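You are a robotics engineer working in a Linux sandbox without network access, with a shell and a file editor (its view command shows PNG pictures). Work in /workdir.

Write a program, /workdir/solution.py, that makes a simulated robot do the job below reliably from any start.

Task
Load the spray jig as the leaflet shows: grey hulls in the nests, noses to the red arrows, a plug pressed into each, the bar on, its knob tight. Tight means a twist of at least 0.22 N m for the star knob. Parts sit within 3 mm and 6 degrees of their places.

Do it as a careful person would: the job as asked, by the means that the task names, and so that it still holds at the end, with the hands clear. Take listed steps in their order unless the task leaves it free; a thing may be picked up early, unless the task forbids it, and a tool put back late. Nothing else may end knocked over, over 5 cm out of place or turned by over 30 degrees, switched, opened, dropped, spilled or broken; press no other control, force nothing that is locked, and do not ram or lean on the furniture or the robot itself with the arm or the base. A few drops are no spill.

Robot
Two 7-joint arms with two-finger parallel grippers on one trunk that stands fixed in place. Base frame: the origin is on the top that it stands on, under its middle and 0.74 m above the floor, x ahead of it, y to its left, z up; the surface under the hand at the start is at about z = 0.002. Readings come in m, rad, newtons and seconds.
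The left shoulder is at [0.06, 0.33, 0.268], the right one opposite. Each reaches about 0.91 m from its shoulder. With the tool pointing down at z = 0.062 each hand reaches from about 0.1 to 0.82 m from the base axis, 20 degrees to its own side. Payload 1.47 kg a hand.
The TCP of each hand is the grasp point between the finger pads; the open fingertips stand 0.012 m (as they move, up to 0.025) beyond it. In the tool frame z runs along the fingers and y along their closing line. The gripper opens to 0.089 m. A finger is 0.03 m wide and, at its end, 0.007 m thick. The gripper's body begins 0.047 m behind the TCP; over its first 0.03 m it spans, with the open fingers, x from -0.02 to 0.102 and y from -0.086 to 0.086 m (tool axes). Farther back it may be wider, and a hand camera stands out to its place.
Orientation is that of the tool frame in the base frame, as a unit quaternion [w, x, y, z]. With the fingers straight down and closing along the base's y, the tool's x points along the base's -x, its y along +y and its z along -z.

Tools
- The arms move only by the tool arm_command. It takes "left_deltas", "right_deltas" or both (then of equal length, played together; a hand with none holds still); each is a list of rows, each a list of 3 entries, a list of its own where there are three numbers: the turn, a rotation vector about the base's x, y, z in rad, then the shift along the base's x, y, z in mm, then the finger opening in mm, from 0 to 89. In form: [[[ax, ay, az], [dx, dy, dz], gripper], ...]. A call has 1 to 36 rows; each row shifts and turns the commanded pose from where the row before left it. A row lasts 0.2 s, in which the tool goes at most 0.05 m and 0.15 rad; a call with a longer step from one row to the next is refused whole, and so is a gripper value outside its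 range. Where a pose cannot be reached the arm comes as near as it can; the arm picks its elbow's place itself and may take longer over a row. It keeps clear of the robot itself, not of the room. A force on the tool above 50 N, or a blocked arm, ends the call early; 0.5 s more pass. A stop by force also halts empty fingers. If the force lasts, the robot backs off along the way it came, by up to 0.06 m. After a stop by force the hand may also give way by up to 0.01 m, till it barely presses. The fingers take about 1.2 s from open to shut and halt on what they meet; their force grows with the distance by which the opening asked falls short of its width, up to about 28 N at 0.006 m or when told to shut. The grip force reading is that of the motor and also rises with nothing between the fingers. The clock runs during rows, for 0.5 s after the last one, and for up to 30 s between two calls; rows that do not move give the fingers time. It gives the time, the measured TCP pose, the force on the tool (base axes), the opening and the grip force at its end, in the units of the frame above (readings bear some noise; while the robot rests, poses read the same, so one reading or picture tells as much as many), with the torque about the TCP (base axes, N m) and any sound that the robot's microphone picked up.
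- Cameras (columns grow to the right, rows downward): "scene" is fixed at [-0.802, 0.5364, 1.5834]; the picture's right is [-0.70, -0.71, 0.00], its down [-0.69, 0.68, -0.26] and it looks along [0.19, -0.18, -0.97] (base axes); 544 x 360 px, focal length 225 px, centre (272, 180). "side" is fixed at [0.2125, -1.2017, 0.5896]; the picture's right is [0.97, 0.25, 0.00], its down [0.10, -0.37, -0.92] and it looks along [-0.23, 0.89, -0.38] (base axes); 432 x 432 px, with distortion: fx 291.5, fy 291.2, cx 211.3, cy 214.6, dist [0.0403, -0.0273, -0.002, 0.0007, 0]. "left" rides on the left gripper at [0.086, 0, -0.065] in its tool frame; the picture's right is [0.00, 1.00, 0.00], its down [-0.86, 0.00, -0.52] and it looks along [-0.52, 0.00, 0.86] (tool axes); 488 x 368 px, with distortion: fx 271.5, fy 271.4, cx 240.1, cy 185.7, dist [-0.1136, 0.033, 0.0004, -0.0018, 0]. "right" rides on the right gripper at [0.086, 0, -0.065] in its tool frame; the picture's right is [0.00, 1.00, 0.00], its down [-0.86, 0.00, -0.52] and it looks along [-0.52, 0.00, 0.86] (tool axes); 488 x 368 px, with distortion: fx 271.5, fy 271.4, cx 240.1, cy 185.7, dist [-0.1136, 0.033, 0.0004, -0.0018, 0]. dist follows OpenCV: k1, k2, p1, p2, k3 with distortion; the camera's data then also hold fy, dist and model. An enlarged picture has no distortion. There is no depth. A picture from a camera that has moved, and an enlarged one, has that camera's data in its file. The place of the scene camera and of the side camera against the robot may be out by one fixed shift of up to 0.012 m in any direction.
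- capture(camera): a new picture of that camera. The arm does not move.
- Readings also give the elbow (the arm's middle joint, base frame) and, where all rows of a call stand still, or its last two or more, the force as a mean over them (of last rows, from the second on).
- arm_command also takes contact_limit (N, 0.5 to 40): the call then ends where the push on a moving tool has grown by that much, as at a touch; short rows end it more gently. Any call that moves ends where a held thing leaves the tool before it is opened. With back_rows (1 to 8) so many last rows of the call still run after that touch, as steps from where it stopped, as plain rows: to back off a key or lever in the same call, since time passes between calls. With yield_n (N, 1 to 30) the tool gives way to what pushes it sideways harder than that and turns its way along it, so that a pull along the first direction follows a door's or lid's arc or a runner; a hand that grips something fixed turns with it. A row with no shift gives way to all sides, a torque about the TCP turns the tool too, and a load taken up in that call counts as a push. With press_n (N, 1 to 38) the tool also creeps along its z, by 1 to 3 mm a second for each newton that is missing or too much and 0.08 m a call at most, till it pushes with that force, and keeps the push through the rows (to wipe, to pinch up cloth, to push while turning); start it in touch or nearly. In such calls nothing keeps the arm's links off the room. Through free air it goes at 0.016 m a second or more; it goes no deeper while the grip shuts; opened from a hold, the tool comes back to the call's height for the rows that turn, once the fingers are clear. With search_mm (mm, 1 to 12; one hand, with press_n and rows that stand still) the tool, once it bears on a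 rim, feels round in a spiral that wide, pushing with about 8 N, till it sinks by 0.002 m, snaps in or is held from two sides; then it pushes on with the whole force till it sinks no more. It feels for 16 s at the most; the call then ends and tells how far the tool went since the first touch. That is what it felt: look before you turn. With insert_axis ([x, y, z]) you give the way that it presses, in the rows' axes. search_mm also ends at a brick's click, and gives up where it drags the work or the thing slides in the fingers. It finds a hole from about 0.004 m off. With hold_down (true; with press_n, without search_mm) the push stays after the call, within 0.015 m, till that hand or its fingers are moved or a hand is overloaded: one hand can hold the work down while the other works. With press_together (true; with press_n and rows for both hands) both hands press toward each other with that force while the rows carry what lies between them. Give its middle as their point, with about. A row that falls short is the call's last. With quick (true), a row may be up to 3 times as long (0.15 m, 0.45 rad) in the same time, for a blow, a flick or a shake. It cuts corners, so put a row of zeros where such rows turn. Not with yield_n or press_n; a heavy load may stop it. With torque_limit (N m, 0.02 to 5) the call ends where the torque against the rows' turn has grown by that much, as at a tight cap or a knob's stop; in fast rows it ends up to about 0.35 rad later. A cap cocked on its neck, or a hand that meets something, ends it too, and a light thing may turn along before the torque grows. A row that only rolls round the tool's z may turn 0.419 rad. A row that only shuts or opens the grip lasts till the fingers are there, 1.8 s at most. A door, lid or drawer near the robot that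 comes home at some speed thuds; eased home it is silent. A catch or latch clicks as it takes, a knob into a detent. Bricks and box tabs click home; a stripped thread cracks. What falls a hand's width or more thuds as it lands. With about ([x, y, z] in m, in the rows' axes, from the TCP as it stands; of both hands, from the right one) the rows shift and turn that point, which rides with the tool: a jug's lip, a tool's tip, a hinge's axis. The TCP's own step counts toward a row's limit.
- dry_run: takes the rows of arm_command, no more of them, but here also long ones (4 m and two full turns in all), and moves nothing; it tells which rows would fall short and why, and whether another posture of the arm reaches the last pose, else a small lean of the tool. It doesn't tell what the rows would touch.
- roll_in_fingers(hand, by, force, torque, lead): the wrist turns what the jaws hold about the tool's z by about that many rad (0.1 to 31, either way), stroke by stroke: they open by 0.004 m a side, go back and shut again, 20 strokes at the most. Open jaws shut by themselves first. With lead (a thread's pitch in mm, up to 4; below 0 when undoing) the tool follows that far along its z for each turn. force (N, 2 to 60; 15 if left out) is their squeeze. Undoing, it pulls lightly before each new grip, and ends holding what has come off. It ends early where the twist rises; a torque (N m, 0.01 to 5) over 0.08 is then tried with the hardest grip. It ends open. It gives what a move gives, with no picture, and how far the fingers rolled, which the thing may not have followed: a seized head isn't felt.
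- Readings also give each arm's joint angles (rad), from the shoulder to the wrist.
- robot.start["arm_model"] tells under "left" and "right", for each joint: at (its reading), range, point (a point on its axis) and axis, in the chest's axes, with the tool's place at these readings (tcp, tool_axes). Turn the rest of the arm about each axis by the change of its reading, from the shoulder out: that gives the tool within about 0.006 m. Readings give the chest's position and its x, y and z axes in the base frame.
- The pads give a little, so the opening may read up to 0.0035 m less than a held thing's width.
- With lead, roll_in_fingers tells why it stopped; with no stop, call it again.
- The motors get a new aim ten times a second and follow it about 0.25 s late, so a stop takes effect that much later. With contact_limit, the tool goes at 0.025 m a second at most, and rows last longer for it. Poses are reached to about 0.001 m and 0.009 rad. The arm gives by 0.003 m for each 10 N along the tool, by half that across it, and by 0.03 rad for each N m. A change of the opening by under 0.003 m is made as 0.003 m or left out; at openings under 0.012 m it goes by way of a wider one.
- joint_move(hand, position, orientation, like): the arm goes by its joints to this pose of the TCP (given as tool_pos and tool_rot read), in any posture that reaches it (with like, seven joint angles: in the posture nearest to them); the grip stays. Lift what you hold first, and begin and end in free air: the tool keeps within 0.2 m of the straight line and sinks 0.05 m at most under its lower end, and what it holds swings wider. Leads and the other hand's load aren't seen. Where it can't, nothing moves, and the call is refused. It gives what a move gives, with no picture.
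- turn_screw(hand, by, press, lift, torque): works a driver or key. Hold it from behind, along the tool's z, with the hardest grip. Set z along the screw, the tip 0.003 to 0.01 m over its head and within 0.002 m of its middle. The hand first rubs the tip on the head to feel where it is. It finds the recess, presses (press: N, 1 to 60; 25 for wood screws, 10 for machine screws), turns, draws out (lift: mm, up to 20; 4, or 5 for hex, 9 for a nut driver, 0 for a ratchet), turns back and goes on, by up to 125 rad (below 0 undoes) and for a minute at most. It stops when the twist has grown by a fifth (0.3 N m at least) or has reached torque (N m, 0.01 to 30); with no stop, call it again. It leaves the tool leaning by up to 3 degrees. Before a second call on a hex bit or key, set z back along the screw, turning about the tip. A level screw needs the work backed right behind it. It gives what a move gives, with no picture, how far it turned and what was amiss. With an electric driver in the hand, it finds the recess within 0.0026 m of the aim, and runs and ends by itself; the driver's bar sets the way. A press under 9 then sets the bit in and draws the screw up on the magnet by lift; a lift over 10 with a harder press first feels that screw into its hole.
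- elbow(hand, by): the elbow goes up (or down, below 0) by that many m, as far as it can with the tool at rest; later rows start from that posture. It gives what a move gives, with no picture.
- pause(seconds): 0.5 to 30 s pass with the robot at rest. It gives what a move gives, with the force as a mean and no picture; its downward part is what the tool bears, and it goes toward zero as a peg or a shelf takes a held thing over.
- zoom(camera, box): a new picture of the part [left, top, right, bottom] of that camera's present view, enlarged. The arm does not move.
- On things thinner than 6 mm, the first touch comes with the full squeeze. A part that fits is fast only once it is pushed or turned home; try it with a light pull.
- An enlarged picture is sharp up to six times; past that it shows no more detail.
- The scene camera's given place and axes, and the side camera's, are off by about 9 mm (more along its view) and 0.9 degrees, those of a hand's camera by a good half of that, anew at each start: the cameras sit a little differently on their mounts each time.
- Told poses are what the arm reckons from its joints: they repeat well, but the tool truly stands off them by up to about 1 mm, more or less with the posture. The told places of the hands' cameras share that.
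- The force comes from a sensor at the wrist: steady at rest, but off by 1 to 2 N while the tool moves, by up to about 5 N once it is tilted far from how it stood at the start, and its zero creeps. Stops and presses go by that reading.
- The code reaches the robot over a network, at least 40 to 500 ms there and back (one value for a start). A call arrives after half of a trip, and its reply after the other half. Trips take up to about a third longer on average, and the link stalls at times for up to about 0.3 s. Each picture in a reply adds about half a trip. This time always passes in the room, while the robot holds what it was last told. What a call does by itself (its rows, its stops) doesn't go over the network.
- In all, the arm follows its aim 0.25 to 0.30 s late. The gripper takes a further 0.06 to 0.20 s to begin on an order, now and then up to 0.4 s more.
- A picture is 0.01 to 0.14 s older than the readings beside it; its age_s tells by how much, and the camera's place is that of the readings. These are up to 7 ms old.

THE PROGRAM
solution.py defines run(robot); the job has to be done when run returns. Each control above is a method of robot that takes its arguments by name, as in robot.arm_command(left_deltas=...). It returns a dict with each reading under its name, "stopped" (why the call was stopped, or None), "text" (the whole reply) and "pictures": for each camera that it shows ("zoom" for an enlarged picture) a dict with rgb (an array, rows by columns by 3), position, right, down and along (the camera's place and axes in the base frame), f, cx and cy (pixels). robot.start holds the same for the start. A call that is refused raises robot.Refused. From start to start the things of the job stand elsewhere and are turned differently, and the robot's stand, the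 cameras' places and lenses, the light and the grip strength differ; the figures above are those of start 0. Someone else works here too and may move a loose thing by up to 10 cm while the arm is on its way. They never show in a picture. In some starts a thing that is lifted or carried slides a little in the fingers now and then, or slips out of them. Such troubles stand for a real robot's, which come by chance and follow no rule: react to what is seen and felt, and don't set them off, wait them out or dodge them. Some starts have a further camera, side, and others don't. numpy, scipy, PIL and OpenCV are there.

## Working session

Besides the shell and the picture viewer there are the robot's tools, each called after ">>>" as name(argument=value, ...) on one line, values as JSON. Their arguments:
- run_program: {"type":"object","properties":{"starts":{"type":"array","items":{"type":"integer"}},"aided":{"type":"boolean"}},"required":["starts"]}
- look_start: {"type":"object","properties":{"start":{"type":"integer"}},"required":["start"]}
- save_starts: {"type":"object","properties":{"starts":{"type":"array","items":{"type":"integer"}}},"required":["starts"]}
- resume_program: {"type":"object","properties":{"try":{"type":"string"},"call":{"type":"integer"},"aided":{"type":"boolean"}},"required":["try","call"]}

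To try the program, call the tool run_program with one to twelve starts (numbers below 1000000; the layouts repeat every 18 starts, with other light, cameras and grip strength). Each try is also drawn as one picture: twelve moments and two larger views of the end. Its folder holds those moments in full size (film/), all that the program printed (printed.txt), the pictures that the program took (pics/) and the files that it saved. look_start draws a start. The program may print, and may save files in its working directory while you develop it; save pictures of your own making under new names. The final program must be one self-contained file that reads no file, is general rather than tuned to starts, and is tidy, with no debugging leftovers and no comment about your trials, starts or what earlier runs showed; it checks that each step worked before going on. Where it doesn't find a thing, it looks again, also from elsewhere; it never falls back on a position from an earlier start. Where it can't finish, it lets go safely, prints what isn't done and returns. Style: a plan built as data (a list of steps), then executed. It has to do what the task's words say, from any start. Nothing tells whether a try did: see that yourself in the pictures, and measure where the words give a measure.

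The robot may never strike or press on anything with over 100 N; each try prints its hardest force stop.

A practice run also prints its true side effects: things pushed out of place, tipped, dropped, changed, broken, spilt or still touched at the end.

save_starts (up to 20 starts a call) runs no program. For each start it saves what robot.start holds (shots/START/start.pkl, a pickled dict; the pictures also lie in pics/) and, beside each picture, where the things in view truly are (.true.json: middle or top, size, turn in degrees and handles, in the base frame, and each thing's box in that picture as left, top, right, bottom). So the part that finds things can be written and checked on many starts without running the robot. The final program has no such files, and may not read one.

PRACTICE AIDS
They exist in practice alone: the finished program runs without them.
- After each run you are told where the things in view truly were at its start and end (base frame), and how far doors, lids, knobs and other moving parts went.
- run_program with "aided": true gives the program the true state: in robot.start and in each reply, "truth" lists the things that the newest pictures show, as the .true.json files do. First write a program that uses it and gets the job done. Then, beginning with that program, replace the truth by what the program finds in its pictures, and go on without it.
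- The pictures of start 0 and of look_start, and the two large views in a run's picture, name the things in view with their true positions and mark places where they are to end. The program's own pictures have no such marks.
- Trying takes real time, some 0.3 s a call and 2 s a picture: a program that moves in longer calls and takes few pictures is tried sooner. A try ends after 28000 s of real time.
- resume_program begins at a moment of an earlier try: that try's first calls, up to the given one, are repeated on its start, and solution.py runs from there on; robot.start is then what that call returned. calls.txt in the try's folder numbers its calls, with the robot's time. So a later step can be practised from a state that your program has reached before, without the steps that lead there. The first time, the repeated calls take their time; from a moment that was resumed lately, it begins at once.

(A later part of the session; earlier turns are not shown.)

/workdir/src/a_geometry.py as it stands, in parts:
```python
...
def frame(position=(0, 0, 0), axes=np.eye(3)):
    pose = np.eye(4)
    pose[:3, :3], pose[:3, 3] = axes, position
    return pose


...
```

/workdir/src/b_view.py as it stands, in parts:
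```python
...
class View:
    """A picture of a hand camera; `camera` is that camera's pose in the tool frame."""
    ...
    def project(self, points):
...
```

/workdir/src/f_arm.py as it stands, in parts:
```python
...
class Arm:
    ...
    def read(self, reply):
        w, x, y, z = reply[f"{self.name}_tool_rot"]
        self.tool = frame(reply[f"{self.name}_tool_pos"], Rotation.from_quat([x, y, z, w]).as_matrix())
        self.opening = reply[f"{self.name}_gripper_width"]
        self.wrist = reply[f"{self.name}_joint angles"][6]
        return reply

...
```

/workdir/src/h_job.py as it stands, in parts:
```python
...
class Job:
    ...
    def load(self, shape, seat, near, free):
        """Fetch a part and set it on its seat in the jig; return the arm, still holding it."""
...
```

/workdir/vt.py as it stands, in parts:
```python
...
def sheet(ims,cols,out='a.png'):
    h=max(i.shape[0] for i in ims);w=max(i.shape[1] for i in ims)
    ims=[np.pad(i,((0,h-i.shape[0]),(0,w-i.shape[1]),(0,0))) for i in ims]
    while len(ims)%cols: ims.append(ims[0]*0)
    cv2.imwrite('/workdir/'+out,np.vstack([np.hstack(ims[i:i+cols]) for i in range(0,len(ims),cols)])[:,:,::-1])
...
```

View /workdir/a.png

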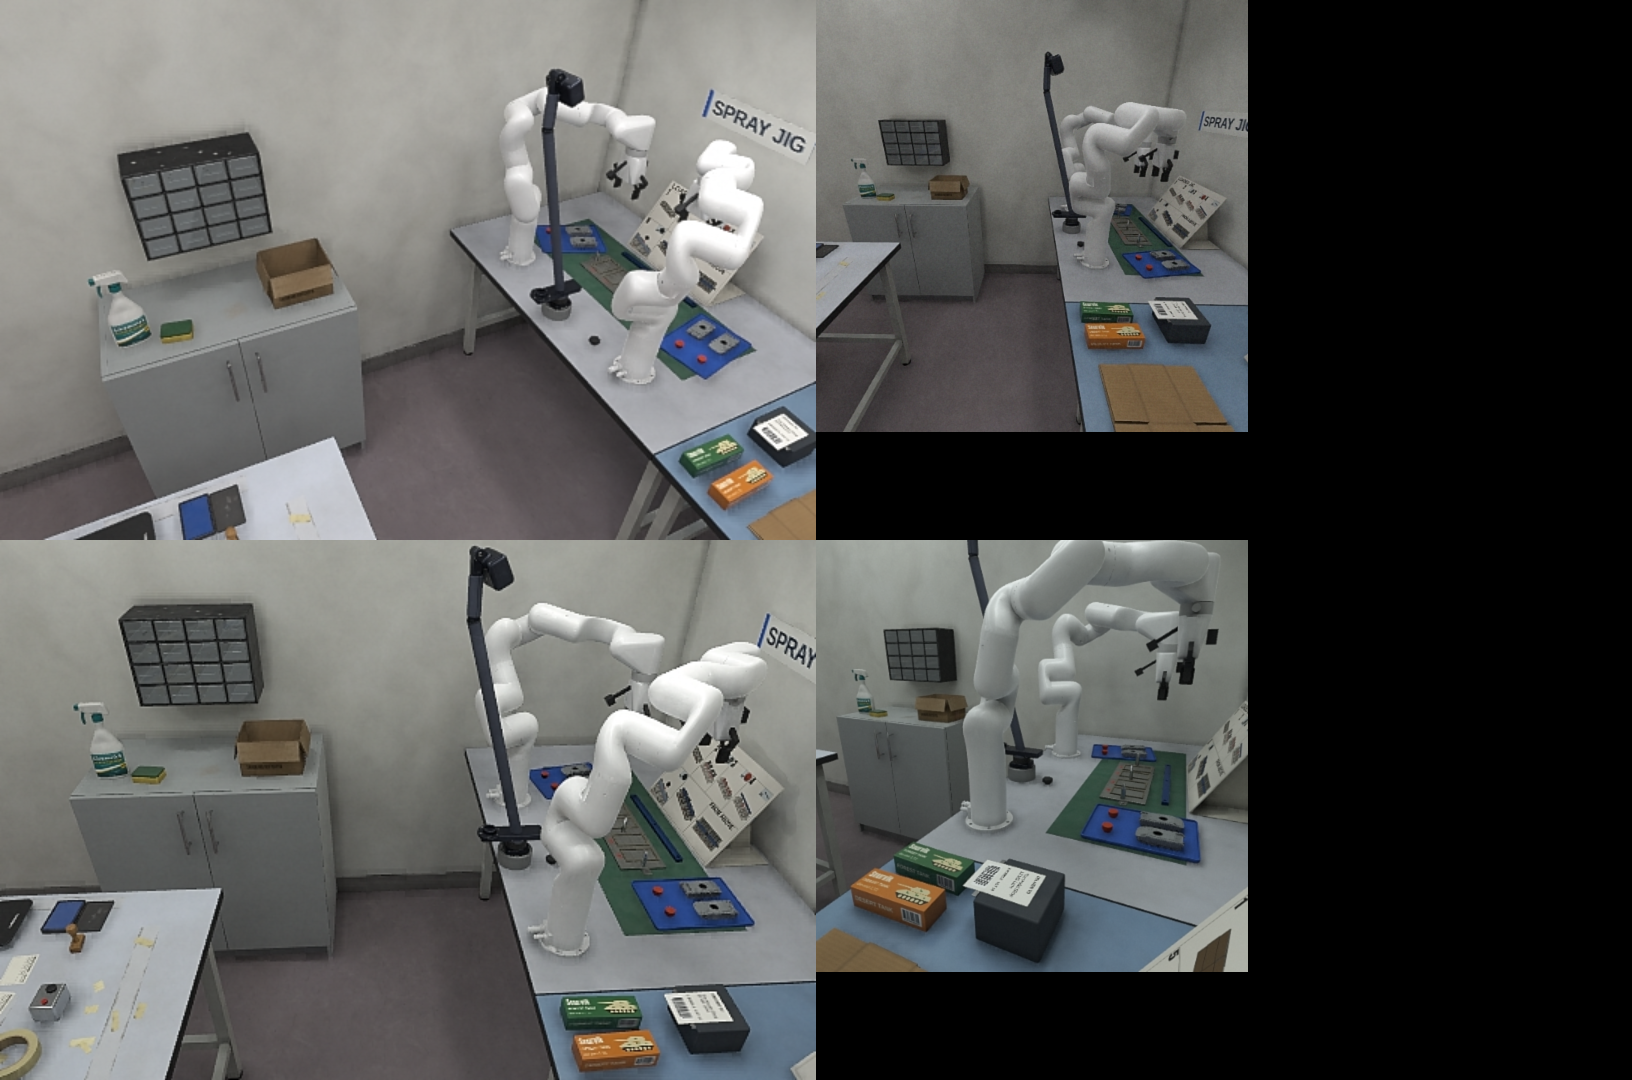

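View /workdir/runs/016_start1/film.png

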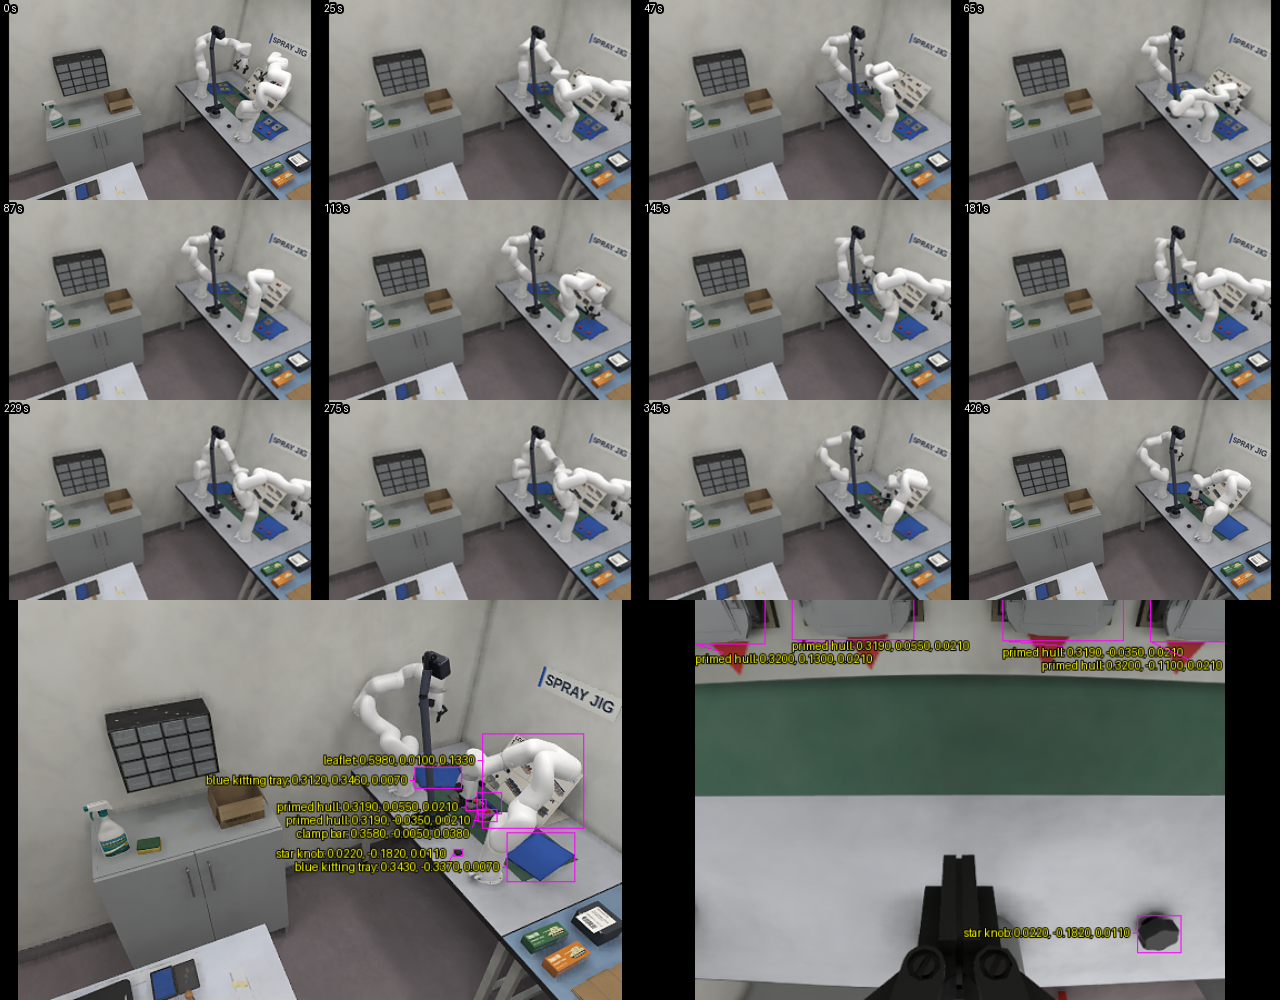

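```bash
cd /workdir && cat > t_w.py <<'E'
exec(open('vt.py').read())
ims=[]
for n,c in ((1,'scene'),(1,'side'),(9,'scene'),(9,'side'),(0,'side'),(5,'scene')):
    s=pickle.load(open(f'shots/{n}/start.pkl','rb'))
    if c not in s['pictures']: continue
    p=s['pictures'][c]
    cam=frame(p['position'],np.column_stack([p['right'],p['down'],p['along']]))
    v=View(p,cam,0.05,np.eye(4)); sc=3
    im=cv2.resize(v.rgb,None,fx=sc,fy=sc,interpolation=cv2.INTER_CUBIC).clip(0,255).astype(np.uint8)
    def line(a,b,col):
        u=(v.project(np.linspace(a,b,12))+.5)*sc
        cv2.polylines(im,[u.astype(np.int32)],False,col,1)
    line((0,0,0),(0,0,0.8),(255,0,0))
    for z in (0,0.1,0.2,0.3,0.4,0.5,0.6,0.7):
        line((-0.05,0,z),(0.05,0,z),(255,255,0)); line((0,-0.05,z),(0,0.05,z),(0,255,255))
    c0=(v.project(np.array([0,0,0.38]))*sc)
    ims.append(cv2.getRectSubPix(im,(330,900),(float(c0[0]),float(c0[1]))))
sheet(ims,6)
E
python3 t_w.py
```

```text
(no output)
```

View /workdir/a.png

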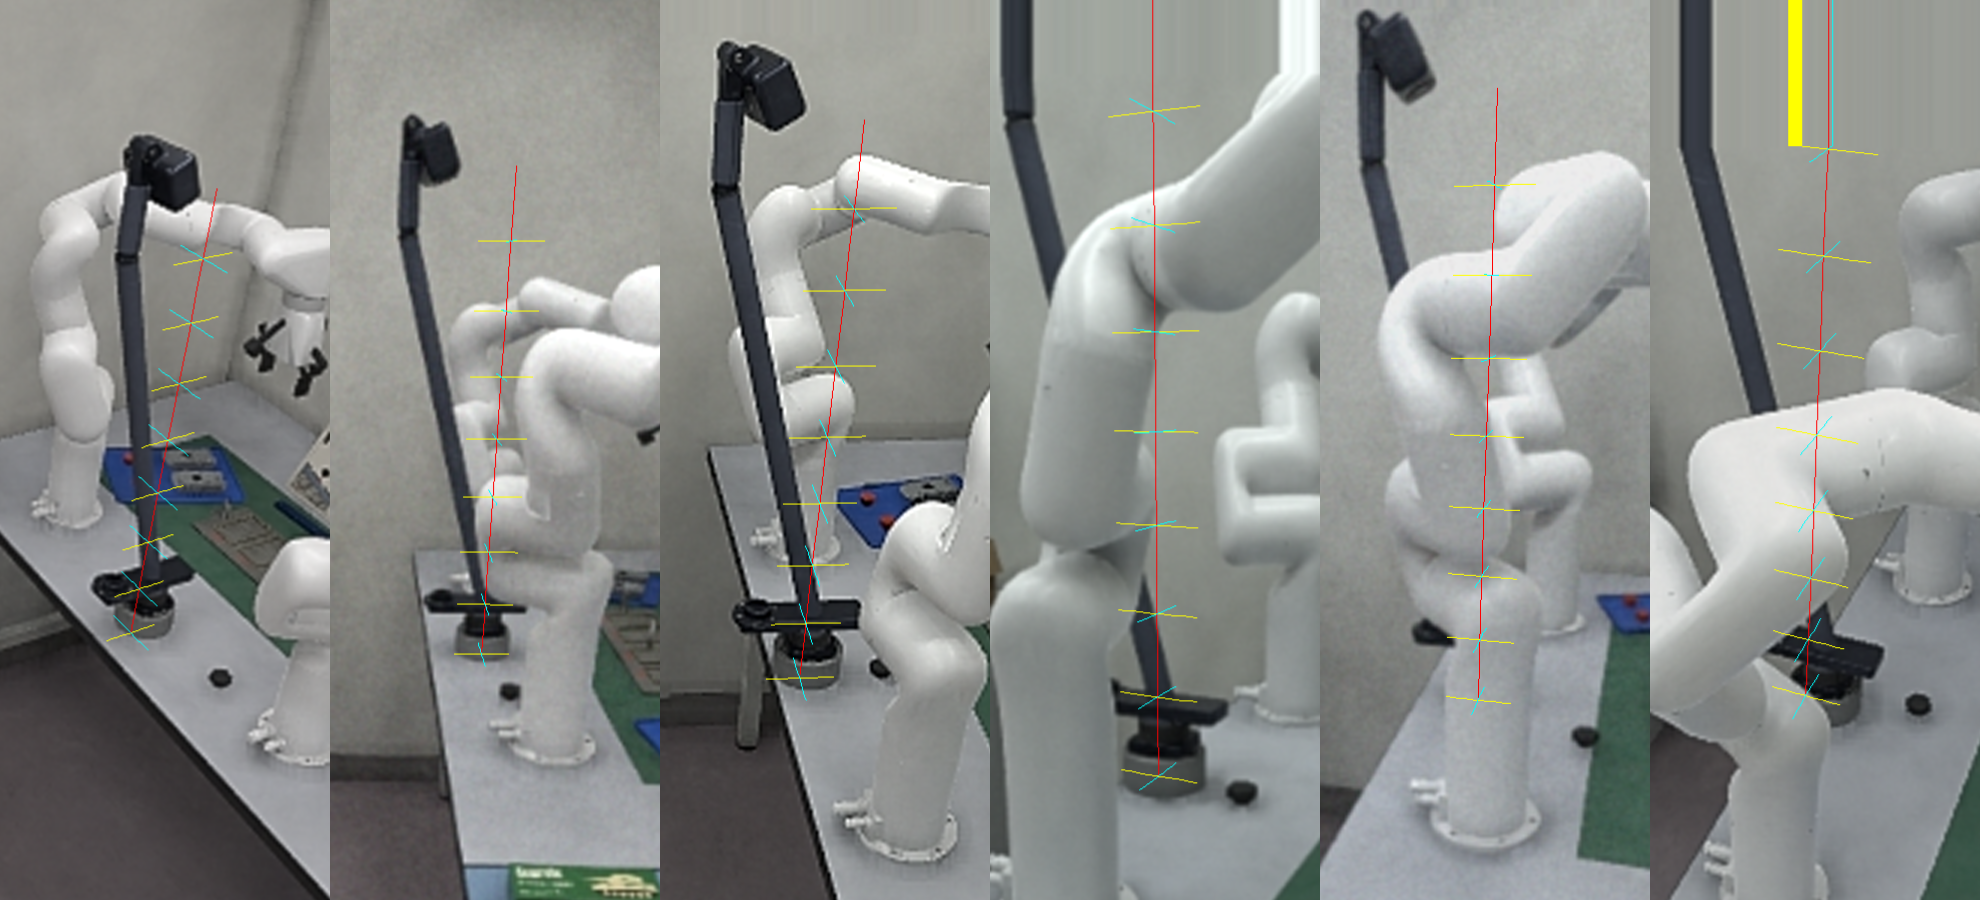

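```bash
cd /workdir && ls runs; grep -l roll runs/*/printed.txt; for f in $(grep -l "roll" runs/00*/printed.txt); do echo == $f; grep -n -i -B12 -A12 "roll" $f | cut -c1-330 | tail -70; done | tail -130
```

```text
002_start0
003_start0
004_start0
005_start0
006_start0
007_start0
008_start1
009_start0
010_start0
011_start0
012_start0
013_start0
013_start3
014_start0
014_start3
014_start8
015_start0
015_start3
015_start5
015_start8
016_start0
016_start1
016_start2
016_start4
016_start6
016_start7
017_start6
018_start6
runs/007_start0/printed.txt
== runs/007_start0/printed.txt
1:roll 214.0 [0.315, 0.0595, 0.0929] F [0.3, -0.1, 0.1] T [0.02, 0.05, -0.01] w 0.0484 0.0  {'fingers rolled': 14.992, 'strokes': 7}
2:[0.517, 0.201, 0.482, 2.25, -0.157, 0.707, 0.407] [0.0, 0.939, 0.344, 0.008] ['time_s: 214.0', 'stops so far: 1, the hardest at 50 N', 'fingers rolled: 14.992', 'strokes: 7']
3:roll 271.7 [0.3147, 0.0591, 0.0907] F [0.4, 0.2, 0.5] T [-0.02, 0.06, -0.01] w 0.0484 0.1  {'fingers rolled': 14.992, 'strokes': 6}
4:[0.81, 0.183, 0.185, 2.255, -0.066, 0.691, 2.775] [0.009, -0.647, 0.762, -0.002] ['time_s: 271.7', 'stops so far: 1, the hardest at 50 N', 'fingers rolled: 14.992', 'strokes: 6']
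5:roll 321.5 [0.315, 0.0597, 0.0891] F [-0.2, -0.3, 0.4] T [0.05, -0.02, -0.01] w 0.0484 0.1 the twist at the wrist rose to the torque asked for {'fingers rolled': 7.662, 'strokes': 5}
6:[0.576, 0.204, 0.424, 2.25, -0.152, 0.696, 0.48] [0.001, 0.951, 0.309, 0.01] ['time_s: 321.5', 'stops so far: 1, the hardest at 50 N', 'fingers rolled: 7.662', 'strokes: 5', 'stopped: the twist at the wrist rose to the torque asked for']
7:roll 335.5 [0.3151, 0.0597, 0.089] F [0.0, 0.0, 0.2] T [0.01, 0.02, -0.02] w 0.0484 0.1 the twist at the wrist rose to the torque asked for {'fingers rolled': 0.017, 'strokes': 2}
8:[0.581, 0.204, 0.417, 2.25, -0.148, 0.698, 0.536] [0.001, 0.96, 0.28, 0.009] ['time_s: 335.5', 'stops so far: 1, the hardest at 50 N', 'fingers rolled: 0.017', 'strokes: 2', 'stopped: the twist at the wrist rose to the torque asked for']
```

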